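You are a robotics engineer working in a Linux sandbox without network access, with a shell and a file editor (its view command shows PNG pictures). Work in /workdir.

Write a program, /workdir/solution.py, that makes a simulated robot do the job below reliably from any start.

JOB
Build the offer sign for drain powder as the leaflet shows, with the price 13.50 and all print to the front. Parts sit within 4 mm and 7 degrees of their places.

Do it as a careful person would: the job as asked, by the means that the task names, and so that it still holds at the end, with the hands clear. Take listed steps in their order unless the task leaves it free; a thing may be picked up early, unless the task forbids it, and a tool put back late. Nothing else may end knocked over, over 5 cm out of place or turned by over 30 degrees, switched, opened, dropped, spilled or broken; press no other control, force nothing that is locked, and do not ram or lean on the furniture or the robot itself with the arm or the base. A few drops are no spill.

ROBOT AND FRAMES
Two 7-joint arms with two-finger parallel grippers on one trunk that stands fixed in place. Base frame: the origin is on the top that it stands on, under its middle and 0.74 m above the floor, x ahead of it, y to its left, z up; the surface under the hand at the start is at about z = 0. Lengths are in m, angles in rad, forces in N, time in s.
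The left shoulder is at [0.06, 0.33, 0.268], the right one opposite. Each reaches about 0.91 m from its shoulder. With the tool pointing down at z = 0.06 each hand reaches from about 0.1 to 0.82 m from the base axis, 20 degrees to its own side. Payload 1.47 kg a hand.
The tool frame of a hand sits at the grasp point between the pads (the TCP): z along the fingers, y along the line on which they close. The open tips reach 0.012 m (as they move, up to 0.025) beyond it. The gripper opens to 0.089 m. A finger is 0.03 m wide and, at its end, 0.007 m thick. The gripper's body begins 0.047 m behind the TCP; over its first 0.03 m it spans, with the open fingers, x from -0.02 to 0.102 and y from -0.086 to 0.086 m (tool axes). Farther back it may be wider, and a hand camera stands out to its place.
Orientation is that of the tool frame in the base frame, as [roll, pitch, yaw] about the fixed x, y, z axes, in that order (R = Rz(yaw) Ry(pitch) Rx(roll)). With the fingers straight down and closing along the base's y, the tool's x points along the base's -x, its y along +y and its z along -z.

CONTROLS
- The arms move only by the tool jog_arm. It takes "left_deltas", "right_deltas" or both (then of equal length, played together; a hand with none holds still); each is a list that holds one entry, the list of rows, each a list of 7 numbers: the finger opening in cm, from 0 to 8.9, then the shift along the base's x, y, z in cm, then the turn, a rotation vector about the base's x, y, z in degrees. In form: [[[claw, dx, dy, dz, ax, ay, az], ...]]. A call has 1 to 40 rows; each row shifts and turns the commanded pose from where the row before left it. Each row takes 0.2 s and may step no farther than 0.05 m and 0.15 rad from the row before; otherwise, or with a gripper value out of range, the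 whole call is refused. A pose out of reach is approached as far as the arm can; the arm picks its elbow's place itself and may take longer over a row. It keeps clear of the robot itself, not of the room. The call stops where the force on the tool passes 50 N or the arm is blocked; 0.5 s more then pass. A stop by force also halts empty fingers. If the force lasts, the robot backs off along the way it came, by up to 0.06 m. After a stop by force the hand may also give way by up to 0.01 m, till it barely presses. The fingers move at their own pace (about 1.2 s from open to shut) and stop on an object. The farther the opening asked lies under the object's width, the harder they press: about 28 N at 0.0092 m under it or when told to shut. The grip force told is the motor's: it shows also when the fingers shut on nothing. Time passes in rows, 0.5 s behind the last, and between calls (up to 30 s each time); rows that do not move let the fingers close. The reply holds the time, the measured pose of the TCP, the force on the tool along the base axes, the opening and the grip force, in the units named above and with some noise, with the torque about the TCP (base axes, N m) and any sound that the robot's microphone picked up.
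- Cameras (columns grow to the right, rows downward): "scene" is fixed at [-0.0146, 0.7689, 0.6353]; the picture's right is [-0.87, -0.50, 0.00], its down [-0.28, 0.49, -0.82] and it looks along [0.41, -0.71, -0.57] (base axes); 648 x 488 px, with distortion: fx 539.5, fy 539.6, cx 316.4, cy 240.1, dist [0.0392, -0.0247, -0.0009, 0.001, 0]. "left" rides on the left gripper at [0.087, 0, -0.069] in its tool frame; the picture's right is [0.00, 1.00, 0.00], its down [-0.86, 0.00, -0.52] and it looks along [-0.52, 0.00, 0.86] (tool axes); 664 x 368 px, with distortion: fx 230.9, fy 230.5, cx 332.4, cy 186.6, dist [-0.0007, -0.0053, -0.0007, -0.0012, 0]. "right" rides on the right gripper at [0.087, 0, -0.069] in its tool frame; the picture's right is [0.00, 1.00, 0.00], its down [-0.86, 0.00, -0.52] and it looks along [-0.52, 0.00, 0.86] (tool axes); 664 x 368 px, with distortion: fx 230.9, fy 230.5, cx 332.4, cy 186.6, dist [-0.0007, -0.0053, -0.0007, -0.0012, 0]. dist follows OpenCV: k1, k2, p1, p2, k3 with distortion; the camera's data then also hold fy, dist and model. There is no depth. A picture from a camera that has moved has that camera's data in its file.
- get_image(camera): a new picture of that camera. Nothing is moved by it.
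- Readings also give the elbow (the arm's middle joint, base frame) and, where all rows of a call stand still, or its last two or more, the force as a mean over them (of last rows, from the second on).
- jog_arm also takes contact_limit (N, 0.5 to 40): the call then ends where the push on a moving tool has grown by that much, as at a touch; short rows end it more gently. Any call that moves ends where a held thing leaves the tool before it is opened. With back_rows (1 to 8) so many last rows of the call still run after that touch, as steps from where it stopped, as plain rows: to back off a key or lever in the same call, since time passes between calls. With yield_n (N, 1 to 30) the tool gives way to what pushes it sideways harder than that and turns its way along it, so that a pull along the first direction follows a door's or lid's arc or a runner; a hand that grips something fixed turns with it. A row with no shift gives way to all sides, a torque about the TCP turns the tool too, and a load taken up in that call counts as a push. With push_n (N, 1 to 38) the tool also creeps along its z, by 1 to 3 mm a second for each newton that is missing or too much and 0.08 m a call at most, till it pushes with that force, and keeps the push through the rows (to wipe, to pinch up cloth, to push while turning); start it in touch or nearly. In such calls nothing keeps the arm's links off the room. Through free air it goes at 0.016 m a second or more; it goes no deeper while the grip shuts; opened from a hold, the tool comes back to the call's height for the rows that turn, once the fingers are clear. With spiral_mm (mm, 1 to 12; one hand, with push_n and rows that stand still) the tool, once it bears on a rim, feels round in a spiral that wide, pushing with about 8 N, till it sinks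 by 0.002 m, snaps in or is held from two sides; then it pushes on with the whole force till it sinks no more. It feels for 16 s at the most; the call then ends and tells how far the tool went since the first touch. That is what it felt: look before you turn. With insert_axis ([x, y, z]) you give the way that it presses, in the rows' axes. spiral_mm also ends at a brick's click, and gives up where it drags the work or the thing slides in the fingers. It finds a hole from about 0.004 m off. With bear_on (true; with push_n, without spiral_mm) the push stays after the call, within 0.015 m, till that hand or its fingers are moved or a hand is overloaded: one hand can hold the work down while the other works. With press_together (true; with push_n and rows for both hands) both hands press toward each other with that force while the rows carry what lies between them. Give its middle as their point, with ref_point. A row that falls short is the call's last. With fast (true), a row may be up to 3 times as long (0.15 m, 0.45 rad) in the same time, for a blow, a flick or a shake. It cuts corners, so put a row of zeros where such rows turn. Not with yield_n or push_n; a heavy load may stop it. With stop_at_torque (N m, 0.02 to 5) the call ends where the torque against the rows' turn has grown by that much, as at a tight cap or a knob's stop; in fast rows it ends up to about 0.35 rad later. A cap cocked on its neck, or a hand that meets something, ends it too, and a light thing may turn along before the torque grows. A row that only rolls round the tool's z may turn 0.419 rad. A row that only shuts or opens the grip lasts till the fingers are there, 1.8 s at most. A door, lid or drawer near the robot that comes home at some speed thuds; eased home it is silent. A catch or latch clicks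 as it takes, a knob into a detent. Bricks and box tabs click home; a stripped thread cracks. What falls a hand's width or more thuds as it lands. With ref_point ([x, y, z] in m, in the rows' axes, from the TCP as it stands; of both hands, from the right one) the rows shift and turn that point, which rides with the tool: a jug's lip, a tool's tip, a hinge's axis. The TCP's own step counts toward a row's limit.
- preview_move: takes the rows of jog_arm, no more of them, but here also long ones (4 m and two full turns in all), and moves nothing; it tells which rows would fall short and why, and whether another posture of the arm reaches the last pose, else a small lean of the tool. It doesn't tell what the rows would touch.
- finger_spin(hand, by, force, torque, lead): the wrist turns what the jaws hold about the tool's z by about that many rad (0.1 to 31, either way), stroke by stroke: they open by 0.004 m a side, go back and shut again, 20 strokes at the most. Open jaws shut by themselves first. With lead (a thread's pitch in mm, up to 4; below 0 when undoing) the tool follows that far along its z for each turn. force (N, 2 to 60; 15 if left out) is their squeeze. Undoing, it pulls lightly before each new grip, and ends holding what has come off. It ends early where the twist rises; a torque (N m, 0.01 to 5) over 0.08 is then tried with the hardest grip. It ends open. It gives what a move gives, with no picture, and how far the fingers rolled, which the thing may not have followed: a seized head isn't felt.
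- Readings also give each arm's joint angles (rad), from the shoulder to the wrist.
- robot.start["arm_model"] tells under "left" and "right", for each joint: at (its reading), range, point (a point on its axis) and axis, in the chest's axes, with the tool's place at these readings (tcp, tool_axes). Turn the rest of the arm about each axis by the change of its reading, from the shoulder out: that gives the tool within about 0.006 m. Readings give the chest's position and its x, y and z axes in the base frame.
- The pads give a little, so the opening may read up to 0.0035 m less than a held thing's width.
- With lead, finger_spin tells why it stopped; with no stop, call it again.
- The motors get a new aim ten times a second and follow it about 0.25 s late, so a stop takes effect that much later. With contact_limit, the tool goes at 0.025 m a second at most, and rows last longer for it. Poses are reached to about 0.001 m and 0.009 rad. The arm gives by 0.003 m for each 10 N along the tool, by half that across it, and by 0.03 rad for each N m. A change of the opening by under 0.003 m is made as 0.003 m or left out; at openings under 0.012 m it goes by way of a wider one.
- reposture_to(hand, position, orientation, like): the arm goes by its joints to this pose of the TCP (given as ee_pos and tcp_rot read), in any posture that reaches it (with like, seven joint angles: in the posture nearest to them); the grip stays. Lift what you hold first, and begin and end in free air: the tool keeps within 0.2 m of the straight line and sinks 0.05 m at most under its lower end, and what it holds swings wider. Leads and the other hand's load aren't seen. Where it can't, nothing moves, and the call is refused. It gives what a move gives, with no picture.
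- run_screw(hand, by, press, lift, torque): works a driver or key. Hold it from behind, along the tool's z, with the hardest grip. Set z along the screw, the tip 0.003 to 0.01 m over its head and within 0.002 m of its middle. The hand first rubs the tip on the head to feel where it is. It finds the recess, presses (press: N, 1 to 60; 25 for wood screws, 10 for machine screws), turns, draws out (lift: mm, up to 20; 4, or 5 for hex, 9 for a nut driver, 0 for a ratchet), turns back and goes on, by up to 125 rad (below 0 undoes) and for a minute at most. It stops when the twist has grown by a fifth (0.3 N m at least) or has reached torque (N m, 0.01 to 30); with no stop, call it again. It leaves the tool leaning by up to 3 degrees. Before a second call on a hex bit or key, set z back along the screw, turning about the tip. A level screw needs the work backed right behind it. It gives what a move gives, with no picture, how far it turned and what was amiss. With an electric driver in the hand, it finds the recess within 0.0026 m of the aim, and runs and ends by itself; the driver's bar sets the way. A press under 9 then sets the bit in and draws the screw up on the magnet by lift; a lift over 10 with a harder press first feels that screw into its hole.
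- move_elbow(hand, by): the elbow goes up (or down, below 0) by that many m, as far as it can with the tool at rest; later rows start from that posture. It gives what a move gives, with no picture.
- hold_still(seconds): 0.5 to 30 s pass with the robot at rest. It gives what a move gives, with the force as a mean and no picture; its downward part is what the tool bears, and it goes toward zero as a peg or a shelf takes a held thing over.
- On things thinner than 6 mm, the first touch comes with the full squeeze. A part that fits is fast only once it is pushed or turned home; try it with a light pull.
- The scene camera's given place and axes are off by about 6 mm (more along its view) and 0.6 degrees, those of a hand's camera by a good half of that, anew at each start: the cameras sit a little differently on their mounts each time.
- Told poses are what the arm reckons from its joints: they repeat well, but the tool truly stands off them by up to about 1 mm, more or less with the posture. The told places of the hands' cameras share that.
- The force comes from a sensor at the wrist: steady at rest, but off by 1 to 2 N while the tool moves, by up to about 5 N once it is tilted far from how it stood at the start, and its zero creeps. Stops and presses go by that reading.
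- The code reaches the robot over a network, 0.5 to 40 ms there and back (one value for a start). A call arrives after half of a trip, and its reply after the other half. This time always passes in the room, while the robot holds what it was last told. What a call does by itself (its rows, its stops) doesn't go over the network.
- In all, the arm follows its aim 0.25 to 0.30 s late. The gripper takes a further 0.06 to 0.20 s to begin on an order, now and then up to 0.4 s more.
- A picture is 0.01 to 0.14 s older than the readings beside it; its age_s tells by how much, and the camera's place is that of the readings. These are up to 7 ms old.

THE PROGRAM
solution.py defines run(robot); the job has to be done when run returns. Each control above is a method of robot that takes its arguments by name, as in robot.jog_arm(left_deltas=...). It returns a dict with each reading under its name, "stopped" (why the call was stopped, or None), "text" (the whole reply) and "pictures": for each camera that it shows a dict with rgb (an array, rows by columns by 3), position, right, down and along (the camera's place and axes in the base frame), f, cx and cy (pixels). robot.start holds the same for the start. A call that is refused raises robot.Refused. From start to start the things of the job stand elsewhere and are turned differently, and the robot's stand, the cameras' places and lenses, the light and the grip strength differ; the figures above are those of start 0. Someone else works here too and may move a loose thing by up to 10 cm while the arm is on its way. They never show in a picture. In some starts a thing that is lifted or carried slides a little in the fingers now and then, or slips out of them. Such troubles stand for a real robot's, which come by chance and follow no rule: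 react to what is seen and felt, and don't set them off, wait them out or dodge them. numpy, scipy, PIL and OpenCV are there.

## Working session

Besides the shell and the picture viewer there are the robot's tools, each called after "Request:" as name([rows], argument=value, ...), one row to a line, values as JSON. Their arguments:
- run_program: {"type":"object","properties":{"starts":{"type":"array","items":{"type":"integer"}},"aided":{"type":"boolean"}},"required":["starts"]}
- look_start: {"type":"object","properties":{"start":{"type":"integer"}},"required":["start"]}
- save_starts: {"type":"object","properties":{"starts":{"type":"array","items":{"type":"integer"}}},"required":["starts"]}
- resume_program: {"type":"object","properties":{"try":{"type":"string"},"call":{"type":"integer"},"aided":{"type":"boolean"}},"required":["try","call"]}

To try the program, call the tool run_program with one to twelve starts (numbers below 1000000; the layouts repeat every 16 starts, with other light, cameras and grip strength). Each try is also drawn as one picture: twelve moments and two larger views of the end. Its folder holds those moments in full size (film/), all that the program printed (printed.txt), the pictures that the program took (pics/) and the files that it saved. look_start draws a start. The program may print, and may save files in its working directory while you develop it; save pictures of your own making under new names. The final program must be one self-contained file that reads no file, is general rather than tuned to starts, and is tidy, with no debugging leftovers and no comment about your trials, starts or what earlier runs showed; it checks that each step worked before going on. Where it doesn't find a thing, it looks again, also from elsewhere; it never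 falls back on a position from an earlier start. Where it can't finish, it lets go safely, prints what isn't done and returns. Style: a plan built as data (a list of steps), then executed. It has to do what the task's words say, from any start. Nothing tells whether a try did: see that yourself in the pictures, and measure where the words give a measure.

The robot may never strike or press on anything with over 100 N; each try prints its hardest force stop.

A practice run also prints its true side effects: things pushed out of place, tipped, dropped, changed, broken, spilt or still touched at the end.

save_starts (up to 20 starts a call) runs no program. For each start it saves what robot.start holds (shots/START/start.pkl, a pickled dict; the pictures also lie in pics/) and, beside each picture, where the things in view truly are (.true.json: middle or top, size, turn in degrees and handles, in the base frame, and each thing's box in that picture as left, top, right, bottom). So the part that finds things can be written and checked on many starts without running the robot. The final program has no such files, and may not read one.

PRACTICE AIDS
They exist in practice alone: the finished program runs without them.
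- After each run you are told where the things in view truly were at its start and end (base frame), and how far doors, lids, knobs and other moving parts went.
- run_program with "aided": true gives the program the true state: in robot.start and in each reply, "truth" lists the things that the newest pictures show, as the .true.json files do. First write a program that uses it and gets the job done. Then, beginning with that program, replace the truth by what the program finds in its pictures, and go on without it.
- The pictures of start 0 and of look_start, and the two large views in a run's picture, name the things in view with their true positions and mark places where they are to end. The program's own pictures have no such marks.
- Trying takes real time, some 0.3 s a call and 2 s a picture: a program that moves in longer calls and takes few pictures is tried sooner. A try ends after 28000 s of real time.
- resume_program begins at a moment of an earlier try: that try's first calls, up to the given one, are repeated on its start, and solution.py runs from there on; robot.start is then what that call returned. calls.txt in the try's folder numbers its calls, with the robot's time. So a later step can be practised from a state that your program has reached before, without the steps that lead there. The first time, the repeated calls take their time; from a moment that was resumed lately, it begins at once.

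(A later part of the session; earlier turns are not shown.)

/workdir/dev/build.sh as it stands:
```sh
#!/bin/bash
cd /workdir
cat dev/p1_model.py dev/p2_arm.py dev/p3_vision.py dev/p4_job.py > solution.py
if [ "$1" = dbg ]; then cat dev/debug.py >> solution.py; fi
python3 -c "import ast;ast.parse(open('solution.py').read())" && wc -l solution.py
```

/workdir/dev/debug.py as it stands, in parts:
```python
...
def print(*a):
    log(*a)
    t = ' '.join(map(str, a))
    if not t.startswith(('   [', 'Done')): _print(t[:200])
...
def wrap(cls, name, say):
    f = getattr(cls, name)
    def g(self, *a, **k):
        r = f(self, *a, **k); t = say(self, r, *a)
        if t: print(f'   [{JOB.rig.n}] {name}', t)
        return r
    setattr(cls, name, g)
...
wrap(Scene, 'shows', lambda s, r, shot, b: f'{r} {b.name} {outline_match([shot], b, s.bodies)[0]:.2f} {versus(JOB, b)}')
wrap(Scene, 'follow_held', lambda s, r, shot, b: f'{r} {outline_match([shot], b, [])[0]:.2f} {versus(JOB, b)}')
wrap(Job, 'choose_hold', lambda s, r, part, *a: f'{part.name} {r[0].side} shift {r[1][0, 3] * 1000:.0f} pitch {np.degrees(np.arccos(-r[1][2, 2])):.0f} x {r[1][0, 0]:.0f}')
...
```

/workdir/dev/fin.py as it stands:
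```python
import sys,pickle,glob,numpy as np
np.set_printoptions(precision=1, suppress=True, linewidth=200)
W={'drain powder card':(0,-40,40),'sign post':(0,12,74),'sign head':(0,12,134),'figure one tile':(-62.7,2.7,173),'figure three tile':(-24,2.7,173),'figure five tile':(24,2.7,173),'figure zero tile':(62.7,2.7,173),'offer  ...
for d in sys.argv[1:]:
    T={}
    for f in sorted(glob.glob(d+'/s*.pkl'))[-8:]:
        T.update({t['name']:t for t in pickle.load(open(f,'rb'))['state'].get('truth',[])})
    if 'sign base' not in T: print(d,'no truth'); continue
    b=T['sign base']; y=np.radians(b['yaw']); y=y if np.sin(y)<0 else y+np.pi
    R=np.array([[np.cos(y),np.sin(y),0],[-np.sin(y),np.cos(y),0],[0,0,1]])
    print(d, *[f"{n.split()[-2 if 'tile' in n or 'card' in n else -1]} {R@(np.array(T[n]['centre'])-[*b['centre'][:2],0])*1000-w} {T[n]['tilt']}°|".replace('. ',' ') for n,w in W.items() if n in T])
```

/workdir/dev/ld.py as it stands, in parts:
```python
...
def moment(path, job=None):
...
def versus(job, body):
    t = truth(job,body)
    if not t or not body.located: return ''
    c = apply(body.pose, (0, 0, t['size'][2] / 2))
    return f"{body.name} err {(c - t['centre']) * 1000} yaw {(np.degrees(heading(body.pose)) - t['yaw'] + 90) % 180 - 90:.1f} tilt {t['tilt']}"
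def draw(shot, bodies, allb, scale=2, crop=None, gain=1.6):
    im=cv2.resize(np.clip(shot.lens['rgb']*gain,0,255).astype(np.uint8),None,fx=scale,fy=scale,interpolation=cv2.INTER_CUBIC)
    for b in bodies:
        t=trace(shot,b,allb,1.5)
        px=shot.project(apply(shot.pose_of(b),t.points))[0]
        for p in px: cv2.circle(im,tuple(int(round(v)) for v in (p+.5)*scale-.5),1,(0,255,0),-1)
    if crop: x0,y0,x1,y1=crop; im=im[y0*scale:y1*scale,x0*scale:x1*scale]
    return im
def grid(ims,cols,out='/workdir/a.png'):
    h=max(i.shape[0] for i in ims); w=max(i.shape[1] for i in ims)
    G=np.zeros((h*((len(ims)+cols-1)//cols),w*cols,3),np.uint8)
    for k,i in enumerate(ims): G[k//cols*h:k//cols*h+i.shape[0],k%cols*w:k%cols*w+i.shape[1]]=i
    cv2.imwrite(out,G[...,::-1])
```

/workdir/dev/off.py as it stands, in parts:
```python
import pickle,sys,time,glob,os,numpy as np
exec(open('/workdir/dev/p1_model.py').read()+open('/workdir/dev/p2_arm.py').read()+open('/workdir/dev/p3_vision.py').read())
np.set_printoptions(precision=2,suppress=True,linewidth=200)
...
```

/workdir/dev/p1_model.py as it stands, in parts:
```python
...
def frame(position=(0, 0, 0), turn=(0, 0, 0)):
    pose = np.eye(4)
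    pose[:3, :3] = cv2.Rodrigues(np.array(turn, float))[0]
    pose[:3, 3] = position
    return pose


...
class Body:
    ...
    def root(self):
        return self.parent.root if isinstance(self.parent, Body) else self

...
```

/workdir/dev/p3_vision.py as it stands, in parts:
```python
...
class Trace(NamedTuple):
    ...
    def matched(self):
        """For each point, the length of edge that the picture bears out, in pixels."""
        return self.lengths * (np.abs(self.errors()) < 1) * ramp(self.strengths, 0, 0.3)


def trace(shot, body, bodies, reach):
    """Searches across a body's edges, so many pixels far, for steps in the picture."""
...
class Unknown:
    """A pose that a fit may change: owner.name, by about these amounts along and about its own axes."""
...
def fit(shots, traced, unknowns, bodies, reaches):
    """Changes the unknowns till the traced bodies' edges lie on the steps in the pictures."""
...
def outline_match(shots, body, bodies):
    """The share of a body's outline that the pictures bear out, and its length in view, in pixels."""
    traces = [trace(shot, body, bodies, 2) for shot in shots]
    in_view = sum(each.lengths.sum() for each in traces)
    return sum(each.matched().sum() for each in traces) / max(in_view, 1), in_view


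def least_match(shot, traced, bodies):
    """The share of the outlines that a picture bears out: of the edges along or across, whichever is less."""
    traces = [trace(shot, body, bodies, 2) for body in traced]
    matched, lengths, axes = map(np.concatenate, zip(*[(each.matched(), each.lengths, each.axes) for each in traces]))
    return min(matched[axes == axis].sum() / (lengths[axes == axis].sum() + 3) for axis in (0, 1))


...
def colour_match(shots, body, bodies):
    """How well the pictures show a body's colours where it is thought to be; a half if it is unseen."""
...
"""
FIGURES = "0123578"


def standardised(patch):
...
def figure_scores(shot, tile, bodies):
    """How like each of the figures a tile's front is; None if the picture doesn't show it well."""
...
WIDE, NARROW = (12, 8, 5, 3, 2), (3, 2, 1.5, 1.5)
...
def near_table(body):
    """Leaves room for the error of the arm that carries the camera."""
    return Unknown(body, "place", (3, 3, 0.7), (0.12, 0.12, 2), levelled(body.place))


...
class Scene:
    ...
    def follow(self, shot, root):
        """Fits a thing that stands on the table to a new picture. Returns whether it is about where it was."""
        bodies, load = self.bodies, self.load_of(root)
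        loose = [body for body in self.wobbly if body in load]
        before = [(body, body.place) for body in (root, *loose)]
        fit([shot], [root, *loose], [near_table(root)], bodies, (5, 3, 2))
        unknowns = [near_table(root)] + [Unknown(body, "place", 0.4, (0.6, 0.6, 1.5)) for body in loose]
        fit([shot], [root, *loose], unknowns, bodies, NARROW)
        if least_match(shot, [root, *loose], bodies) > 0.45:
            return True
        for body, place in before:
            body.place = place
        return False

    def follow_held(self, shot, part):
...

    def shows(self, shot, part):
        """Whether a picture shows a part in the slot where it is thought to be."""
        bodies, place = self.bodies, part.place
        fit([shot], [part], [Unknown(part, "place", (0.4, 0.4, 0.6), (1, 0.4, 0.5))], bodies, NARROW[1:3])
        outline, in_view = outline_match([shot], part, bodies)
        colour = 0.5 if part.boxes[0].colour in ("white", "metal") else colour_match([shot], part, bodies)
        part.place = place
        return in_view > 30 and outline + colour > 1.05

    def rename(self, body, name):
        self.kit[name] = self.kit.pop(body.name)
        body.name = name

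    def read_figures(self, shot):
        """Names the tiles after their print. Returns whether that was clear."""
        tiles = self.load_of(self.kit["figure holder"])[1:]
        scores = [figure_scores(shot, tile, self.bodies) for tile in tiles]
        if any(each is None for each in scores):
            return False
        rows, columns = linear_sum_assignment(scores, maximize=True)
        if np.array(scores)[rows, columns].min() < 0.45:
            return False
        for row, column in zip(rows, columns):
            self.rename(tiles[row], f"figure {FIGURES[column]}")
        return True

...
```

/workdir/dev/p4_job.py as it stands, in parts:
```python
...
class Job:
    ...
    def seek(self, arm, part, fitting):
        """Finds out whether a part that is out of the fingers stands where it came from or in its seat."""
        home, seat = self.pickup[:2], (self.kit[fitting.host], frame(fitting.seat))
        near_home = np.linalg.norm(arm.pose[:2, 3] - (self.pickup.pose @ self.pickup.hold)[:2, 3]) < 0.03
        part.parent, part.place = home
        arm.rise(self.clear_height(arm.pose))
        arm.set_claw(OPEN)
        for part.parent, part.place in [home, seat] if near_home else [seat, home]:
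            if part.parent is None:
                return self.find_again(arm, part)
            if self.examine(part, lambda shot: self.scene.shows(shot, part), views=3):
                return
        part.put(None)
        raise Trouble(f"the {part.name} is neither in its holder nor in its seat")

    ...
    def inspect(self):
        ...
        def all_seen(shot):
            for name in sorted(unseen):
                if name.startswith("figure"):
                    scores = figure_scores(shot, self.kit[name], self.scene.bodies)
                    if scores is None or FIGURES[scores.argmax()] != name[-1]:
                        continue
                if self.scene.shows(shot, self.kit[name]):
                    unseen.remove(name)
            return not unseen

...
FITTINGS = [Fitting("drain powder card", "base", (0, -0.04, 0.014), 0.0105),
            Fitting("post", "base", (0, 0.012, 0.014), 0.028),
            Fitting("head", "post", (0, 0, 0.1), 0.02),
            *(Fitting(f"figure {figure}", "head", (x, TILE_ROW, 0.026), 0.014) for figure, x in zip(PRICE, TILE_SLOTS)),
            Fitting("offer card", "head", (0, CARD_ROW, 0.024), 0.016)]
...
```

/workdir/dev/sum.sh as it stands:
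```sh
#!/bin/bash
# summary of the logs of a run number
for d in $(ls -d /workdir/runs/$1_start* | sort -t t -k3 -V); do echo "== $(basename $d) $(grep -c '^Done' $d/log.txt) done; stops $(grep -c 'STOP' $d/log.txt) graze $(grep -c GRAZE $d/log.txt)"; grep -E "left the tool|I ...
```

```bash
cd /workdir; dev/sum.sh 025; python3 dev/fin.py runs/025_start*; grep -B3 -A3 "follow False" runs/025_start*/log.txt | cut -c1-200
```

```text
== 025_start6 10 done; stops 8 graze 0
   [181] follow False figure holder by [0. 0. 0.] 0.67 figure holder err [ 0.1 -0.3 -0.3] yaw 0.8 tilt 0 |
While fitting the figure 1: the figure holder was not where it had been.
== 025_start15 10 done; stops 8 graze 0
   [144] follow False head by [0. 0. 0.] 0.00 head err [-93.4  31.2   0. ] yaw 1.9 tilt 0 |
While fitting the head: the head was not where it had been.
   [206] follow False figure holder by [0. 0. 0.] 0.77 figure holder err [ 1.2 -0.8 -0.5] yaw 0.3 tilt 0 |
While fitting the figure 1: the figure holder was not where it had been.
   [370] shows False offer card 0.18 offer card err [ 2.7 -3.1  1.6] yaw -0.1 tilt 3
   [376] shows False offer card 0.29 offer card err [ 2.5 -2.5  1.3] yaw 0.9 tilt 3
   [381] shows False offer card 0.23 offer card err [ 2.  -1.6  1.4] yaw 0.4 tilt 3
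   [386] seek SEEK found offer card in head
runs/025_start15 powder [-0  0  0.] 0°| post [0 0 0.] 0°| head [0 0 0.] 0°| one [-0.3 -0.7  0 ] 0°| three [-0   0.3  0 ] 0°| five [-0   0.3  0 ] 0°| zero [0.3 0.3 0 ] 0°| offer [ 0  -2.8 -0.5] 3°|
runs/025_start6 powder [-0 -0  0.] 0°| post [ 0 -0  0.] 0°| head [ 0 -0  0.] 0°| one [0.7 0.3 0 ] 0°| three [0  0.3 0 ] 0°| five [0  0.3 0 ] 0°| zero [1.3 0.3 0 ] 0°| offer [ 1  -2.8 -0.5] 3°|
runs/025_start15/log.txt-Done: fit the post.
runs/025_start15/log.txt-   [134] choose_hold head right shift 30 pitch 40 x -1
runs/025_start15/log.txt-   [141] follow True head by [-1.  -1.2  0. ] 0.94 head err [-0.4 -0.8  0. ] yaw -0.1 tilt 0 |
runs/025_start15/log.txt:   [144] follow False head by [0. 0. 0.] 0.00 head err [-93.4  31.2   0. ] yaw 1.9 tilt 0 |
runs/025_start15/log.txt-   [151] search True head 0.71 head err [ 0.9 -0.8 -0. ] yaw 0.1 tilt 0
runs/025_start15/log.txt-While fitting the head: the head was not where it had been.
runs/025_start15/log.txt-   [151] choose_hold head left shift 0 pitch 15 x 1
--
runs/025_start15/log.txt-Done: fit the head.
runs/025_start15/log.txt-   [187] choose_hold figure 1 right shift 0 pitch 0 x -1
runs/025_start15/log.txt-   [203] follow True figure holder by [-0.3 -1.5  0. ] 0.74 figure holder err [ 1.2 -0.8 -0.5] yaw 0.3 tilt 0 |
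runs/025_start15/log.txt:   [206] follow False figure holder by [0. 0. 0.] 0.77 figure holder err [ 1.2 -0.8 -0.5] yaw 0.3 tilt 0 |
runs/025_start15/log.txt-   [213] search True figure holder 0.86 figure holder err [ 2.  -1.3 -0. ] yaw 0.0 tilt 0
runs/025_start15/log.txt-While fitting the figure 1: the figure holder was not where it had been.
runs/025_start15/log.txt-   [213] choose_hold figure 1 right shift 0 pitch 0 x -1
--
runs/025_start6/log.txt-Done: fit the head.
runs/025_start6/log.txt-   [172] choose_hold figure 1 left shift 0 pitch 0 x -1
runs/025_start6/log.txt-   [178] follow True figure holder by [ 0.1 -0.7 -0. ] 0.66 figure holder err [ 0.1 -0.3 -0.3] yaw 0.8 tilt 0 |
runs/025_start6/log.txt:   [181] follow False figure holder by [0. 0. 0.] 0.67 figure holder err [ 0.1 -0.3 -0.3] yaw 0.8 tilt 0 |
runs/025_start6/log.txt-   [188] search True figure holder 0.81 figure holder err [-0.1 -0.9 -0. ] yaw 0.6 tilt 0
runs/025_start6/log.txt-While fitting the figure 1: the figure holder was not where it had been.
runs/025_start6/log.txt-   [188] choose_hold figure 1 left shift 0 pitch 0 x -1
```

```bash
cd /workdir && cat > dev/t2.py <<'E'
exec(open('/workdir/dev/ld.py').read())
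ims=[]
for f in ('runs/025_start6/s181.pkl','runs/025_start15/s206.pkl'):
    job,shot=moment(f); sc=job.scene; root=job.kit['figure holder']; bodies=sc.bodies
    ims.append(draw(shot,[root],bodies,1,gain=1.3)[::-1,::-1])
    print(versus(job,root),least_match(shot,[root],bodies))
    for r in (5,3,2,3,2,1.5,1.5):
        fit([shot],[root],[near_table(root)],bodies,(r,)); t=trace(shot,root,bodies,2)
        print(r,versus(job,root),[(round(t.matched()[t.axes==a].sum()),round(t.lengths[t.axes==a].sum())) for a in range(3)])
    ims.append(draw(shot,[root],bodies,1,gain=1.3)[::-1,::-1])
grid(ims,2)
E
python3 dev/t2.py
```

```text
figure holder err [ 0.1 -0.3 -0.3] yaw 0.8 tilt 0 0.6706356418093039
5 figure holder err [ 0.1 -0.8 -0.6] yaw 0.6 tilt 0 [(234, 337), (133, 150), (0, 0)]
3 figure holder err [ 0.1 -0.5 -0.5] yaw 0.6 tilt 0 [(241, 338), (36, 36), (0, 0)]
2 figure holder err [ 0.1 -0.9 -0.7] yaw 0.5 tilt 0 [(230, 337), (91, 220), (0, 0)]
3 figure holder err [ 0.1 -0.5 -0.5] yaw 0.5 tilt 0 [(242, 338), (36, 36), (0, 0)]
2 figure holder err [ 0.1 -0.9 -0.7] yaw 0.5 tilt 0 [(230, 337), (99, 220), (0, 0)]
1.5 figure holder err [ 0.1 -0.6 -0.5] yaw 0.6 tilt 0 [(240, 338), (36, 36), (0, 0)]
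1.5 figure holder err [ 0.1 -0.9 -0.7] yaw 0.6 tilt 0 [(230, 337), (95, 220), (0, 0)]
figure holder err [ 1.2 -0.8 -0.5] yaw 0.3 tilt 0 0.7663153272791129
5 figure holder err [ 1.  -2.1 -1.2] yaw 0.1 tilt 0 [(250, 323), (33, 208), (0, 0)]
3 figure holder err [ 0.9 -0.9 -0.7] yaw 0.1 tilt 0 [(254, 330), (32, 32), (0, 0)]
2 figure holder err [ 1.  -2.1 -1.1] yaw 0.1 tilt 0 [(248, 323), (33, 208), (0, 0)]
3 figure holder err [ 0.9 -0.8 -0.7] yaw 0.1 tilt 0 [(253, 330), (32, 32), (0, 0)]
2 figure holder err [ 1.  -2.  -1.1] yaw 0.1 tilt 0 [(247, 323), (33, 208), (0, 0)]
1.5 figure holder err [ 1. -2. -1.] yaw 0.1 tilt 0 [(247, 323), (33, 208), (0, 0)]
1.5 figure holder err [ 1. -2. -1.] yaw 0.1 tilt 0 [(249, 323), (33, 208), (0, 0)]
```

View /workdir/a.png

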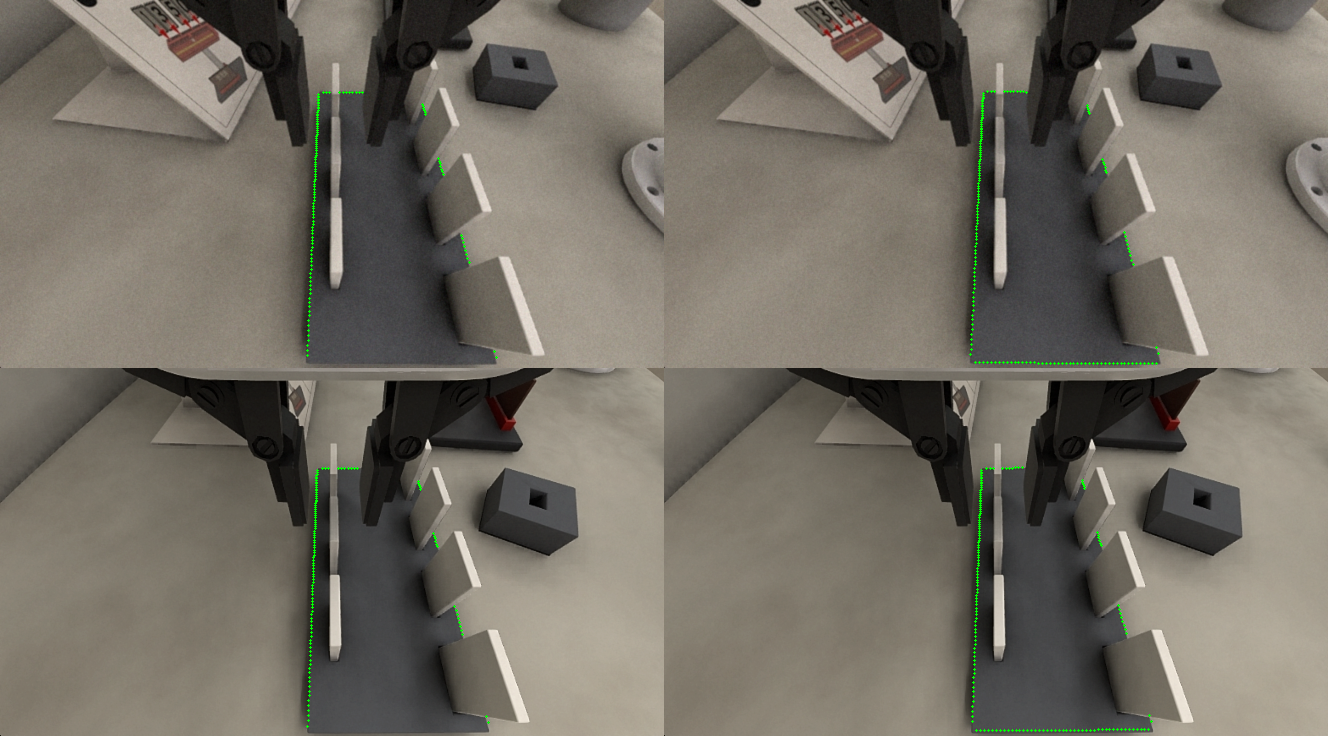

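```bash
cd /workdir && python3 - <<'E'
p='dev/p3_vision.py'; s=open(p).read()
def rep(a,b):
    global s
    assert s.count(a)==1,(s.count(a),a); s=s.replace(a,b)
rep('''        if least_match(shot, [root, *loose], bodies) > 0.45:
            return True
        for body, place in before:
            body.place = place
        return False
''','''        if least_match(shot, [root, *loose], bodies) < 0.45:
            for body, place in before:
                body.place = place
        return least_match(shot, [root, *loose], bodies) >= 0.45
''')
a=s.index('    def shows(self'); b=s.index('    def rename(self')
s=s[:a]+'''    def evidence(self, shot, part):
        """From 0 to 2, how well a picture bears out a part in its slot, upright or leaning."""
        bodies, place, scores = self.bodies, part.place, []
        for lean in (0, -0.045, 0.045):
            part.place = place @ frame(turn=(lean, 0, 0))
            fit([shot], [part], [Unknown(part, "place", (0.4, 0.4, 0.6), (1, 0.4, 0.5))], bodies, NARROW[1:3])
            outline, in_view = outline_match([shot], part, bodies)
            colour = 0.5 if part.boxes[0].colour in ("white", "metal") else colour_match([shot], part, bodies)
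            scores.append((outline + colour) * (in_view > 30))
        part.place = place
        return max(scores)

    def shows(self, shot, part):
        return self.evidence(shot, part) > 1.05

'''+s[b:]
open(p,'w').write(s)
E
cat > dev/t3.py <<'E'
exec(open('/workdir/dev/ld.py').read())
from collections import defaultdict
S=defaultdict(list)
for d in sys.argv[1:]:
    fs=sorted(glob.glob(d+'/s*.pkl')); job=None; homes={}
    for f in fs:
        job,shot=moment(f,job); sc=job.scene
        if 'figure 1' not in job.kit: continue
        if not homes: homes={n:(b.parent.name,b.place) for n,b in job.kit.items() if isinstance(b.parent,Body)}
        ok={r.name:sc.follow(shot,r) for r in (job.kit['base'],job.kit['figure holder'],job.kit['card holder'],job.kit['post holder'])}
        for ft in FITTINGS:
            part=job.kit[ft.part]; keep=part.parent,part.place
            opts=[('seat',job.kit[ft.host],frame(ft.seat))]+([('home',job.kit[homes[ft.part][0]],homes[ft.part][1])] if ft.part in homes else [])
            for k,par,pl in opts:
                if isinstance(keep[0],Arm) or not ok.get(par.root.name) or (k=='seat' and par.root.name!='base'): continue
                part.parent,part.place=par,pl
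                e=sc.evidence(shot,part)
                if e>0: S[ft.part.split()[0],k,keep[0] is par].append((e,f[5:]))
                part.parent,part.place=keep
for k in sorted(S):
    v=sorted(S[k]); e=np.array([x[0] for x in v])
    print(k,len(v),np.percentile(e,[0,10,50,90,100]).round(2).tolist(),f'{(e>1.05).mean():.2f}',[] if k[2] else [x[1] for x in v if x[0]>1.05][-3:])
E
python3 dev/t3.py runs/025_start6 runs/025_start15 runs/024_start4
```

```text
('drain', 'home', False) 60 [0.04, 0.07, 0.22, 0.94, 1.02] 0.00 []
('drain', 'home', True) 6 [1.72, 1.73, 1.84, 1.93, 1.94] 1.00 []
('drain', 'seat', False) 2 [0.88, 0.89, 0.96, 1.03, 1.05] 0.50 ['024_start4/s081.pkl']
('drain', 'seat', True) 97 [1.41, 1.82, 1.91, 1.97, 1.99] 1.00 []
('figure', 'home', False) 49 [0.57, 0.59, 0.73, 1.15, 1.5] 0.18 ['025_start6/s222.pkl', '025_start6/s252.pkl', '025_start6/s284.pkl']
('figure', 'home', True) 109 [1.11, 1.32, 1.5, 1.5, 1.5] 1.00 []
('figure', 'seat', False) 59 [0.62, 0.72, 0.94, 1.22, 1.5] 0.27 ['025_start15/s240.pkl', '024_start4/s278.pkl', '025_start6/s236.pkl']
('figure', 'seat', True) 129 [0.75, 1.23, 1.44, 1.5, 1.5] 0.97 []
('head', 'seat', False) 7 [0.2, 0.21, 0.4, 0.48, 0.51] 0.00 []
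('head', 'seat', True) 69 [1.0, 1.66, 1.94, 1.99, 2.0] 0.99 []
('offer', 'home', False) 9 [0.05, 0.06, 0.22, 0.95, 1.16] 0.11 ['024_start4/s385.pkl']
('offer', 'home', True) 45 [1.68, 1.79, 1.95, 1.99, 2.0] 1.00 []
('offer', 'seat', False) 51 [0.41, 0.5, 0.8, 1.69, 1.81] 0.37 ['024_start4/s339.pkl', '025_start6/s236.pkl', '024_start4/s248.pkl']
('offer', 'seat', True) 9 [1.4, 1.63, 1.81, 1.93, 1.93] 1.00 []
('post', 'home', False) 35 [0.53, 0.59, 0.66, 0.95, 1.26] 0.03 ['025_start6/s281.pkl']
('post', 'home', True) 10 [1.3, 1.3, 1.42, 1.45, 1.47] 1.00 []
('post', 'seat', False) 13 [0.61, 0.63, 0.74, 0.8, 0.82] 0.00 []
('post', 'seat', True) 18 [0.63, 1.22, 1.43, 1.49, 1.5] 0.94 []
```

```bash
cd /workdir && python3 - <<'E'
p='dev/p3_vision.py'; s=open(p).read()
def rep(a,b):
    global s
    assert s.count(a)==1,(s.count(a),a); s=s.replace(a,b)
rep('''    def evidence(self, shot, part):
        """From 0 to 2, how well a picture bears out a part in its slot, upright or leaning."""''','''    def shows(self, shot, part):
        """Whether a picture shows a part, upright or leaning, in the slot where it is thought to be."""''')
rep('''        return max(scores)

    def shows(self, shot, part):
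        return self.evidence(shot, part) > 1.05
''','''        return max(scores) > 1.05

    def shows_front(self, shot, part):
        """The same for a view from the front, in which a tile also has to read right."""
        if part.name.startswith("figure"):
            scores = figure_scores(shot, part, self.bodies)
            if scores is None or scores[FIGURES.index(part.name[-1])] < max(scores.max(), LEGIBLE):
                return False
        return self.shows(shot, part)
''')
rep('''FIGURES = "0123578"
''','''FIGURES = "0123578"
LEGIBLE = 0.45
''')
rep("[rows, columns].min() < 0.45:","[rows, columns].min() < LEGIBLE:")
open(p,'w').write(s)
p='dev/p4_job.py'; s=open(p).read()
rep("lambda shot: self.scene.shows(shot, part), views=3","lambda shot: self.scene.shows_front(shot, part), views=3")
rep('''            for name in sorted(unseen):
                if name.startswith("figure"):
                    scores = figure_scores(shot, self.kit[name], self.scene.bodies)
                    if scores is None or FIGURES[scores.argmax()] != name[-1]:
                        continue
                if self.scene.shows(shot, self.kit[name]):
                    unseen.remove(name)
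''','''            unseen.difference_update([name for name in unseen if self.scene.shows_front(shot, self.kit[name])])
''')
open(p,'w').write(s)
p='dev/debug.py'; s=open(p).read()
rep("wrap(Scene, 'follow_held'","wrap(Scene, 'shows_front', lambda s, r, shot, b: b.name.startswith('figure') and f'{r} {b.name} {(lambda x: x if x is None else x * 100)(figure_scores(shot, b, s.bodies))}')\nwrap(Scene, 'follow_held'")
open(p,'w').write(s)
E
dev/build.sh dbg
```

```text
1514 solution.py
```

Request:
run_program(starts=[16,17,18,19,21,23,24,25,26,27,28,30], aided=true)

```text
start 16: the program ran to its end; ended at 475 s after 327 calls; force stops 0; side effects: none; picture: runs/026_start16/film.png
truly, at the start (base frame, m): sign post middle [0.37, 0.211, 0.066], turned -57.0 degrees; sign head middle [0.133, -0.136, 0.02], turned -63.0 degrees; figure one tile middle [0.403, 0.403, 0.038], turned -68.0 degrees; figure three tile middle [0.382, 0.453, 0.038], turned -68.0 degrees; figure five tile middle [0.307, 0.451, 0.038], turned -68.0 degrees; figure zero tile middle [0.369, 0.301, 0.038], turned -68.0 degrees; offer card middle [0.465, -0.199, 0.067], turned -80.0 degrees; drain powder card middle [0.381, -0.123, 0.036], turned -80.0 degrees; figure eight tile middle [0.328, 0.401, 0.038], turned -68.0 degrees; figure two tile middle [0.349, 0.351, 0.038], turned -68.0 degrees; figure seven tile middle [0.424, 0.353, 0.038], turned -68.0 degrees; leaflet middle [0.627, 0.025, 0.133], turned -86.0 degrees; figure holder middle [0.371, 0.389, 0.009], turned -68.0 degrees; sign base middle [0.32, 0.05, 0.021], turned -90.0 degrees; post holder middle [0.37, 0.211, 0.015], turned -57.0 degrees; card holder middle [0.425, -0.176, 0.011], turned -80.0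 degrees
truly, at the end (base frame, m): sign post middle [0.332, 0.05, 0.074], turned -90.0 degrees; sign head middle [0.332, 0.05, 0.134], turned -90.0 degrees; figure one tile middle [0.323, 0.114, 0.173], turned -90.0 degrees; figure three tile middle [0.377, 0.4, 0.021], turned 10.0 degrees; figure five tile middle [0.306, 0.45, 0.038], turned -67.0 degrees; figure zero tile middle [0.369, 0.301, 0.038], turned -67.0 degrees; offer card middle [0.465, -0.199, 0.067], turned -80.0 degrees; drain powder card middle [0.28, 0.05, 0.04], turned -90.0 degrees
While fitting the head: the left arm was stopped: stopped (left hand): the held thing left the tool; the commanded pose is now the measured one.
While fitting the figure 3: the left hand was stopped: stopped in row 1 (left hand): the held thing left the tool; the commanded pose is now the measured one.
While fitting the figure 3: the left hand was stopped: stopped in row 5 (left hand): the held thing left the tool; the commanded pose is now the measured one.
Stopped: the figure 3 is neither in its holder nor in its seat. Not done: fit the figure 3, fit the figure 5, fit the figure 0, fit the offer card, check the sign.

start 17: the program ran to its end; ended at 833 s after 612 calls; force stops 0; side effects: none; picture: runs/026_start17/film.png
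truly, at the start (base frame, m): sign post middle [0.176, 0.213, 0.066], turned -99.0 degrees; figure one tile middle [0.362, 0.418, 0.038], turned -120.0 degrees; figure three tile middle [0.389, 0.465, 0.038], turned -120.0 degrees; figure five tile middle [0.341, 0.523, 0.038], turned -120.0 degrees; figure zero tile middle [0.261, 0.382, 0.038], turned -120.0 degrees; offer card middle [0.417, -0.239, 0.067], turned -107.0 degrees; drain powder card middle [0.375, -0.133, 0.036], turned -107.0 degrees; sign base middle [0.32, 0.1, 0.021], turned -90.0 degrees; figure eight tile middle [0.314, 0.476, 0.038], turned -120.0 degrees; figure two tile middle [0.288, 0.429, 0.038], turned -120.0 degrees; leaflet middle [0.656, 0.105, 0.133], turned -96.0 degrees; figure seven tile middle [0.335, 0.371, 0.038], turned -120.0 degrees; figure holder middle [0.331, 0.435, 0.009], turned -120.0 degrees; card holder middle [0.392, -0.2, 0.011], turned -107.0 degrees; floor cleaner card middle [0.341, -0.248, 0.036], turned -107.0 degrees; post holder middle [0.176, 0.213, 0.015], turned -99.0 degrees
truly, at the end (base frame, m): sign post middle [0.332, 0.1, 0.074], turned 89.0 degrees; sign head middle [0.331, 0.099, 0.134], turned -91.0 degrees; figure one tile middle [0.323, 0.162, 0.173], turned -91.0 degrees; figure three tile middle [0.322, 0.123, 0.173], turned -91.0 degrees; figure five tile middle [0.322, 0.076, 0.173], turned -91.0 degrees; figure zero tile middle [0.321, 0.036, 0.173], turned -91.0 degrees; offer card middle [0.416, -0.24, 0.067], turned -107.0 degrees; drain powder card middle [0.279, 0.1, 0.04], turned -91.0 degrees
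While fitting the offer card: the offer card did not go in.
While fitting the offer card: the offer card did not go in.
While fitting the offer card: the offer card did not meet the head.
While fitting the offer card: the offer card did not meet the head.
While fitting the offer card: the offer card did not meet the head.
While fitting the offer card: the offer card did not meet the head.
Stopped: it failed 6 times. Not done: fit the offer card, check the sign.

start 18: the program ran to its end; ended at 274 s after 167 calls; force stops 0; side effects: none; picture: runs/026_start18/film.png
truly, at the start (base frame, m): sign post middle [0.094, -0.077, 0.066], turned -120.0 degrees; sign head middle [0.092, -0.155, 0.02], turned 2.0 degrees; figure one tile middle [0.427, 0.136, 0.038], turned -86.0 degrees; figure three tile middle [0.423, 0.19, 0.038], turned -86.0 degrees; figure five tile middle [0.352, 0.212, 0.038], turned -86.0 degrees; figure zero tile middle [0.363, 0.051, 0.038], turned -86.0 degrees; offer card middle [0.338, -0.411, 0.067], turned -92.0 degrees; drain powder card middle [0.271, -0.319, 0.036], turned -92.0 degrees; figure two tile middle [0.359, 0.105, 0.038], turned -86.0 degrees; figure seven tile middle [0.431, 0.083, 0.038], turned -86.0 degrees; figure eight tile middle [0.355, 0.159, 0.038], turned -86.0 degrees; figure holder middle [0.392, 0.134, 0.009], turned -86.0 degrees; card holder middle [0.304, -0.38, 0.011], turned -92.0 degrees; floor cleaner card middle [0.268, -0.439, 0.036], turned -92.0 degrees; leaflet middle [0.603, -0.107, 0.133], turned -100.0 degrees; sign base middle [0.27, -0.1, 0.021], turned -90.0 degrees
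truly, at the end (base frame, m): sign post middle [0.282, -0.1, 0.074], turned -90.0 degrees; sign head middle [0.054, -0.245, 0.02], turned 4.0 degrees; figure one tile middle [0.427, 0.136, 0.038], turned -86.0 degrees; figure three tile middle [0.423, 0.19, 0.038], turned -86.0 degrees; figure five tile middle [0.352, 0.212, 0.038], turned -86.0 degrees; figure zero tile middle [0.363, 0.051, 0.038], turned -86.0 degrees; offer card middle [0.338, -0.411, 0.067], turned -92.0 degrees; drain powder card middle [0.23, -0.1, 0.04], turned -90.0 degrees
While fitting the head: the left hand was stopped: stopped in row 5 (left hand): the held thing left the tool; the commanded pose is now the measured one.
While fitting the head: no hand reaches the head.
While fitting the head: no hand reaches the head.
While fitting the head: no hand reaches the head.
While fitting the head: no hand reaches the head.
While fitting the head: no hand reaches the head.
Stopped: it failed 6 times. Not done: fit the head, fit the figure 1, fit the figure 3, fit the figure 5, fit the figure 0, fit the offer card, check the sign.

start 19: the program ran to its end; ended at 529 s after 368 calls; force stops 0; side effects: none; picture: runs/026_start19/film.png
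truly, at the start (base frame, m): sign post middle [0.19, 0.001, 0.066], turned -103.0 degrees; sign head middle [0.083, -0.14, 0.02], turned 59.0 degrees; figure one tile middle [0.471, 0.224, 0.038], turned -83.0 degrees; figure three tile middle [0.464, 0.278, 0.038], turned -83.0 degrees; figure five tile middle [0.391, 0.296, 0.038], turned -83.0 degrees; figure zero tile middle [0.412, 0.135, 0.038], turned -83.0 degrees; offer card middle [0.404, -0.41, 0.067], turned -76.0 degrees; drain powder card middle [0.315, -0.34, 0.036], turned -76.0 degrees; figure two tile middle [0.405, 0.188, 0.038], turned -83.0 degrees; figure seven tile middle [0.478, 0.171, 0.038], turned -83.0 degrees; figure eight tile middle [0.398, 0.242, 0.038], turned -83.0 degrees; figure holder middle [0.436, 0.22, 0.009], turned -83.0 degrees; sign base middle [0.32, -0.1, 0.021], turned -90.0 degrees; leaflet middle [0.633, -0.156, 0.133], turned -97.0 degrees; post holder middle [0.19, 0.001, 0.015], turned -103.0 degrees; card holder middle [0.363, -0.39, 0.011], turned -76.0 degrees
truly, at the end (base frame, m): sign post middle [0.332, -0.1, 0.074], turned -90.0 degrees; sign head middle [0.332, -0.1, 0.134], turned -90.0 degrees; figure one tile middle [0.323, -0.037, 0.173], turned -90.0 degrees; figure three tile middle [0.322, -0.076, 0.173], turned -90.0 degrees; figure five tile middle [0.323, -0.124, 0.173], turned -90.0 degrees; figure zero tile middle [0.322, -0.163, 0.173], turned -90.0 degrees; offer card middle [0.339, -0.1, 0.2], turned -90.0 degrees; drain powder card middle [0.279, -0.1, 0.04], turned -90.0 degrees

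start 21: the program ran to its end; ended at 611 s after 394 calls; force stops 0; side effects: none; picture: runs/026_start21/film.png
truly, at the start (base frame, m): sign post middle [0.205, -0.056, 0.066], turned -94.0 degrees; sign head middle [0.216, -0.392, 0.02], turned -142.0 degrees; figure one tile middle [0.449, 0.063, 0.038], turned -107.0 degrees; figure three tile middle [0.465, 0.115, 0.038], turned -107.0 degrees; figure five tile middle [0.406, 0.161, 0.038], turned -107.0 degrees; figure zero tile middle [0.358, 0.007, 0.038], turned -107.0 degrees; offer card middle [0.434, -0.487, 0.067], turned -103.0 degrees; drain powder card middle [0.387, -0.383, 0.036], turned -103.0 degrees; figure seven tile middle [0.433, 0.012, 0.038], turned -107.0 degrees; leaflet middle [0.631, -0.161, 0.133], turned -87.0 degrees; sign base middle [0.32, -0.15, 0.021], turned -90.0 degrees; figure eight tile middle [0.39, 0.11, 0.038], turned -107.0 degrees; figure two tile middle [0.374, 0.058, 0.038], turned -107.0 degrees; figure holder middle [0.415, 0.074, 0.009], turned -107.0 degrees; card holder middle [0.407, -0.449, 0.011], turned -103.0 degrees; floor cleaner card middle [0.359, -0.499, 0.036], turned -103.0 degrees
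truly, at the end (base frame, m): sign post middle [0.332, -0.15, 0.074], turned 90.0 degrees; sign head middle [0.332, -0.15, 0.134], turned -90.0 degrees; figure one tile middle [0.323, -0.087, 0.173], turned -90.0 degrees; figure three tile middle [0.323, -0.126, 0.173], turned -90.0 degrees; figure five tile middle [0.323, -0.174, 0.173], turned -90.0 degrees; figure zero tile middle [0.323, -0.213, 0.173], turned -90.0 degrees; offer card middle [0.34, -0.15, 0.2], turned -90.0 degrees; drain powder card middle [0.28, -0.15, 0.04], turned -90.0 degrees
While fitting the head: the head had shifted in the fingers.

start 23: the program ran to its end; ended at 587 s after 398 calls; force stops 0; side effects: none; picture: runs/026_start23/film.png
truly, at the start (base frame, m): sign post middle [0.224, 0.104, 0.066], turned -102.0 degrees; sign head middle [0.035, -0.148, 0.02], turned 52.0 degrees; figure one tile middle [0.402, 0.175, 0.038], turned -108.0 degrees; figure three tile middle [0.419, 0.226, 0.038], turned -108.0 degrees; figure five tile middle [0.361, 0.274, 0.038], turned -108.0 degrees; figure zero tile middle [0.311, 0.119, 0.038], turned -108.0 degrees; offer card middle [0.329, -0.341, 0.067], turned -103.0 degrees; drain powder card middle [0.28, -0.237, 0.036], turned -103.0 degrees; figure eight tile middle [0.344, 0.222, 0.038], turned -108.0 degrees; figure seven tile middle [0.386, 0.124, 0.038], turned -108.0 degrees; figure two tile middle [0.327, 0.171, 0.038], turned -108.0 degrees; figure holder middle [0.369, 0.186, 0.009], turned -108.0 degrees; leaflet middle [0.61, -0.041, 0.133], turned -94.0 degrees; post holder middle [0.224, 0.104, 0.015], turned -102.0 degrees; sign base middle [0.27, -0.05, 0.021], turned -90.0 degrees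; card holder middle [0.301, -0.304, 0.011], turned -103.0 degrees
truly, at the end (base frame, m): sign post middle [0.282, -0.05, 0.074], turned 90.0 degrees; sign head middle [0.282, -0.05, 0.134], turned -90.0 degrees; figure one tile middle [0.273, 0.013, 0.173], turned -90.0 degrees; figure three tile middle [0.273, -0.026, 0.173], turned -90.0 degrees; figure five tile middle [0.273, -0.074, 0.173], turned -90.0 degrees; figure zero tile middle [0.273, -0.113, 0.173], turned -90.0 degrees; offer card middle [0.292, -0.05, 0.201], turned -90.0 degrees; drain powder card middle [0.229, -0.05, 0.04], turned -90.0 degrees
While fitting the head: the left hand was stopped: stopped in row 3 (left hand): the held thing left the tool; the commanded pose is now the measured one.

start 24: the program ran to its end; ended at 560 s after 367 calls; force stops 0; side effects: none; picture: runs/026_start24/film.png
truly, at the start (base frame, m): sign post middle [0.188, 0.201, 0.066], turned -97.0 degrees; sign head middle [0.083, -0.141, 0.02], turned 11.0 degrees; figure one tile middle [0.366, 0.261, 0.038], turned -88.0 degrees; figure three tile middle [0.364, 0.315, 0.038], turned -88.0 degrees; figure five tile middle [0.293, 0.339, 0.038], turned -88.0 degrees; figure zero tile middle [0.299, 0.177, 0.038], turned -88.0 degrees; offer card middle [0.335, -0.263, 0.067], turned -106.0 degrees; drain powder card middle [0.292, -0.157, 0.036], turned -106.0 degrees; leaflet middle [0.51, 0.058, 0.133], turned -91.0 degrees; figure eight tile middle [0.295, 0.285, 0.038], turned -88.0 degrees; figure two tile middle [0.297, 0.231, 0.038], turned -88.0 degrees; figure seven tile middle [0.368, 0.207, 0.038], turned -88.0 degrees; figure holder middle [0.331, 0.26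, 0.009], turned -88.0 degrees; sign base middle [0.22, 0.05, 0.021], turned -90.0 degrees; post holder middle [0.188, 0.201, 0.015], turned -97.0 degrees; card holder middle [0.309, -0.225, 0.011], turned -106.0 degrees
truly, at the end (base frame, m): sign post middle [0.232, 0.05, 0.074], turned 90.0 degrees; sign head middle [0.232, 0.05, 0.134], turned -90.0 degrees; figure one tile middle [0.223, 0.113, 0.173], turned -90.0 degrees; figure three tile middle [0.223, 0.074, 0.173], turned -90.0 degrees; figure five tile middle [0.223, 0.026, 0.173], turned -90.0 degrees; figure zero tile middle [0.223, -0.013, 0.173], turned -90.0 degrees; offer card middle [0.239, 0.049, 0.2], turned -90.0 degrees; drain powder card middle [0.179, 0.05, 0.04], turned -90.0 degrees

start 25: the program ran to its end; ended at 525 s after 344 calls; force stops 0; side effects: none; picture: runs/026_start25/film.png
truly, at the start (base frame, m): sign post middle [0.155, 0.059, 0.066], turned -72.0 degrees; sign head middle [0.149, -0.103, 0.02], turned 93.0 degrees; figure one tile middle [0.353, 0.316, 0.038], turned -103.0 degrees; figure three tile middle [0.365, 0.368, 0.038], turned -103.0 degrees; figure five tile middle [0.304, 0.411, 0.038], turned -103.0 degrees; figure zero tile middle [0.266, 0.253, 0.038], turned -103.0 degrees; offer card middle [0.463, -0.264, 0.067], turned -86.0 degrees; drain powder card middle [0.388, -0.179, 0.036], turned -86.0 degrees; sign base middle [0.32, 0.0, 0.021], turned -90.0 degrees; figure seven tile middle [0.34, 0.263, 0.038], turned -103.0 degrees; figure two tile middle [0.278, 0.306, 0.038], turned -103.0 degrees; figure eight tile middle [0.291, 0.358, 0.038], turned -103.0 degrees; figure holder middle [0.319, 0.324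, 0.009], turned -103.0 degrees; card holder middle [0.426, -0.237, 0.011], turned -86.0 degrees; floor cleaner card middle [0.396, -0.299, 0.036], turned -86.0 degrees; leaflet middle [0.646, 0.114, 0.133], turned -91.0 degrees
truly, at the end (base frame, m): sign post middle [0.332, 0.0, 0.074], turned 90.0 degrees; sign head middle [0.332, 0.0, 0.134], turned -90.0 degrees; figure one tile middle [0.323, 0.063, 0.173], turned -90.0 degrees; figure three tile middle [0.323, 0.024, 0.173], turned -90.0 degrees; figure five tile middle [0.323, -0.024, 0.173], turned -90.0 degrees; figure zero tile middle [0.323, -0.063, 0.173], turned -90.0 degrees; offer card middle [0.342, 0.0, 0.2], turned -90.0 degrees; drain powder card middle [0.279, 0.0, 0.04], turned -90.0 degrees

start 26: the program ran to its end; ended at 467 s after 306 calls; force stops 0; side effects: none; picture: runs/026_start26/film.png
truly, at the start (base frame, m): sign post middle [0.237, 0.15, 0.066], turned -62.0 degrees; sign head middle [0.181, -0.198, 0.02], turned 105.0 degrees; figure one tile middle [0.44, 0.294, 0.038], turned -72.0 degrees; figure three tile middle [0.424, 0.346, 0.038], turned -72.0 degrees; figure five tile middle [0.349, 0.35, 0.038], turned -72.0 degrees; figure zero tile middle [0.399, 0.196, 0.038], turned -72.0 degrees; offer card middle [0.42, -0.27, 0.067], turned -106.0 degrees; drain powder card middle [0.378, -0.164, 0.036], turned -106.0 degrees; leaflet middle [0.653, 0.072, 0.133], turned -81.0 degrees; figure two tile middle [0.382, 0.247, 0.038], turned -72.0 degrees; figure eight tile middle [0.365, 0.298, 0.038], turned -72.0 degrees; figure seven tile middle [0.457, 0.243, 0.038], turned -72.0 degrees; card holder middle [0.395, -0.231, 0.011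], turned -106.0 degrees; figure holder middle [0.407, 0.283, 0.009], turned -72.0 degrees; sign base middle [0.32, 0.0, 0.021], turned -90.0 degrees; floor cleaner card middle [0.344, -0.279, 0.036], turned -106.0 degrees
truly, at the end (base frame, m): sign post middle [0.332, 0.0, 0.074], turned 90.0 degrees; sign head middle [0.464, -0.013, 0.017], turned -59.0 degrees; figure one tile middle [0.44, 0.294, 0.038], turned -72.0 degrees; figure three tile middle [0.424, 0.346, 0.038], turned -72.0 degrees; figure five tile middle [0.349, 0.35, 0.038], turned -72.0 degrees; figure zero tile middle [0.399, 0.196, 0.038], turned -72.0 degrees; offer card middle [0.42, -0.27, 0.067], turned -106.0 degrees; drain powder card middle [0.28, 0.0, 0.04], turned -90.0 degrees
While fitting the head: the left hand was stopped: stopped in row 4 (left hand): the held thing left the tool; the commanded pose is now the measured one.
While fitting the head: the head was not where it had been.
While fitting the head: the fingers did not close on the head.
While fitting the head: the fingers did not close on the head.
While fitting the head: the fingers did not close on the head.
While fitting the head: the fingers did not close on the head.
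Stopped: it failed 6 times. Not done: fit the head, fit the figure 1, fit the figure 3, fit the figure 5, fit the figure 0, fit the offer card, check the sign.

start 27: the program ran to its end; ended at 898 s after 539 calls; force stops 0; side effects: none; picture: runs/026_start27/film.png
truly, at the start (base frame, m): sign post middle [0.119, -0.008, 0.066], turned -74.0 degrees; sign head middle [0.208, -0.347, 0.02], turned 71.0 degrees; figure one tile middle [0.301, 0.159, 0.038], turned -85.0 degrees; figure three tile middle [0.296, 0.213, 0.038], turned -85.0 degrees; figure five tile middle [0.224, 0.234, 0.038], turned -85.0 degrees; figure zero tile middle [0.238, 0.073, 0.038], turned -85.0 degrees; offer card middle [0.387, -0.406, 0.067], turned -93.0 degrees; drain powder card middle [0.323, -0.312, 0.036], turned -93.0 degrees; leaflet middle [0.596, -0.197, 0.133], turned -82.0 degrees; card holder middle [0.354, -0.374, 0.011], turned -93.0 degrees; floor cleaner card middle [0.316, -0.432, 0.036], turned -93.0 degrees; figure seven tile middle [0.305, 0.106, 0.038], turned -85.0 degrees; figure two tile middle [0.233, 0.126, 0.038], turned -85.0 degrees; figure eight tile middle [0.228, 0.18, 0.038], turned -85.0 degrees; sign base middle [0.27, -0.15, 0.021], turned -90.0 degrees; figure holder middle [0.266, 0.156, 0.009], turned -85.0 degrees
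truly, at the end (base frame, m): sign post middle [0.282, -0.15, 0.074], turned 90.0 degrees; sign head middle [0.282, -0.15, 0.134], turned -90.0 degrees; figure one tile middle [0.273, -0.087, 0.173], turned -90.0 degrees; figure three tile middle [0.273, -0.126, 0.173], turned -90.0 degrees; figure five tile middle [0.273, -0.174, 0.173], turned -90.0 degrees; figure zero tile middle [0.272, -0.213, 0.173], turned -90.0 degrees; offer card middle [0.289, -0.151, 0.2], turned -90.0 degrees; drain powder card middle [0.23, -0.15, 0.04], turned -90.0 degrees
While fitting the head: the head was not where it had been.
While fitting the head: the head had shifted in the fingers.
While fitting the head: the head had shifted in the fingers.
While fitting the head: the head had shifted in the fingers.
While fitting the head: the right hand was stopped: stopped in row 3 (right hand): the held thing left the tool; the commanded pose is now the measured one.

start 28: the program ran to its end; ended at 544 s after 355 calls; force stops 0; side effects: none; picture: runs/026_start28/film.png
truly, at the start (base frame, m): sign post middle [0.18, 0.173, 0.066], turned -99.0 degrees; sign head middle [0.175, -0.185, 0.02], turned 166.0 degrees; figure one tile middle [0.422, 0.398, 0.038], turned -72.0 degrees; figure three tile middle [0.405, 0.45, 0.038], turned -72.0 degrees; figure five tile middle [0.33, 0.453, 0.038], turned -72.0 degrees; figure zero tile middle [0.381, 0.299, 0.038], turned -72.0 degrees; offer card middle [0.486, -0.21, 0.067], turned -86.0 degrees; drain powder card middle [0.41, -0.124, 0.036], turned -86.0 degrees; figure eight tile middle [0.347, 0.402, 0.038], turned -72.0 degrees; figure seven tile middle [0.439, 0.347, 0.038], turned -72.0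 degrees; figure two tile middle [0.364, 0.351, 0.038], turned -72.0 degrees; figure holder middle [0.389, 0.387, 0.009], turned -72.0 degrees; leaflet middle [0.658, 0.032, 0.133], turned -87.0 degrees; sign base middle [0.32, 0.1, 0.021], turned -90.0 degrees; card holder middle [0.449, -0.182, 0.011], turned -86.0 degrees; post holder middle [0.18, 0.173, 0.015], turned -99.0 degrees
truly, at the end (base frame, m): sign post middle [0.332, 0.1, 0.074], turned 90.0 degrees; sign head middle [0.332, 0.1, 0.134], turned -90.0 degrees; figure one tile middle [0.323, 0.163, 0.173], turned -90.0 degrees; figure three tile middle [0.323, 0.124, 0.173], turned -90.0 degrees; figure five tile middle [0.323, 0.076, 0.173], turned -90.0 degrees; figure zero tile middle [0.323, 0.037, 0.173], turned -90.0 degrees; offer card middle [0.342, 0.1, 0.2], turned -90.0 degrees; drain powder card middle [0.28, 0.1, 0.04], turned -90.0 degrees

start 30: the program ran to its end; ended at 529 s after 354 calls; force stops 0; side effects: none; picture: runs/026_start30/film.png
truly, at the start (base frame, m): sign post middle [0.165, 0.188, 0.066], turned -90.0 degrees; sign head middle [0.494, -0.15, 0.02], turned 91.0 degrees; figure one tile middle [0.306, 0.389, 0.038], turned -77.0 degrees; figure three tile middle [0.293, 0.441, 0.038], turned -77.0 degrees; figure five tile middle [0.219, 0.452, 0.038], turned -77.0 degrees; figure zero tile middle [0.256, 0.294, 0.038], turned -77.0 degrees; offer card middle [0.416, -0.247, 0.067], turned -79.0 degrees; drain powder card middle [0.33, -0.172, 0.036], turned -79.0 degrees; leaflet middle [0.656, 0.108, 0.133], turned -95.0 degrees; sign base middle [0.32, 0.05, 0.021], turned -90.0 degrees; figure seven tile middle [0.318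, 0.336, 0.038], turned -77.0 degrees; figure eight tile middle [0.231, 0.399, 0.038], turned -77.0 degrees; figure holder middle [0.272, 0.381, 0.009], turned -77.0 degrees; figure two tile middle [0.244, 0.346, 0.038], turned -77.0 degrees; post holder middle [0.165, 0.188, 0.015], turned -90.0 degrees; card holder middle [0.376, -0.224, 0.011], turned -79.0 degrees
truly, at the end (base frame, m): sign post middle [0.332, 0.05, 0.074], turned 90.0 degrees; sign head middle [0.332, 0.05, 0.134], turned -91.0 degrees; figure one tile middle [0.323, 0.113, 0.173], turned -91.0 degrees; figure three tile middle [0.323, 0.074, 0.173], turned -91.0 degrees; figure five tile middle [0.323, 0.026, 0.173], turned -91.0 degrees; figure zero tile middle [0.322, -0.013, 0.173], turned -91.0 degrees; offer card middle [0.344, 0.05, 0.2], turned -91.0 degrees; drain powder card middle [0.281, 0.05, 0.04], turned -90.0 degrees
```

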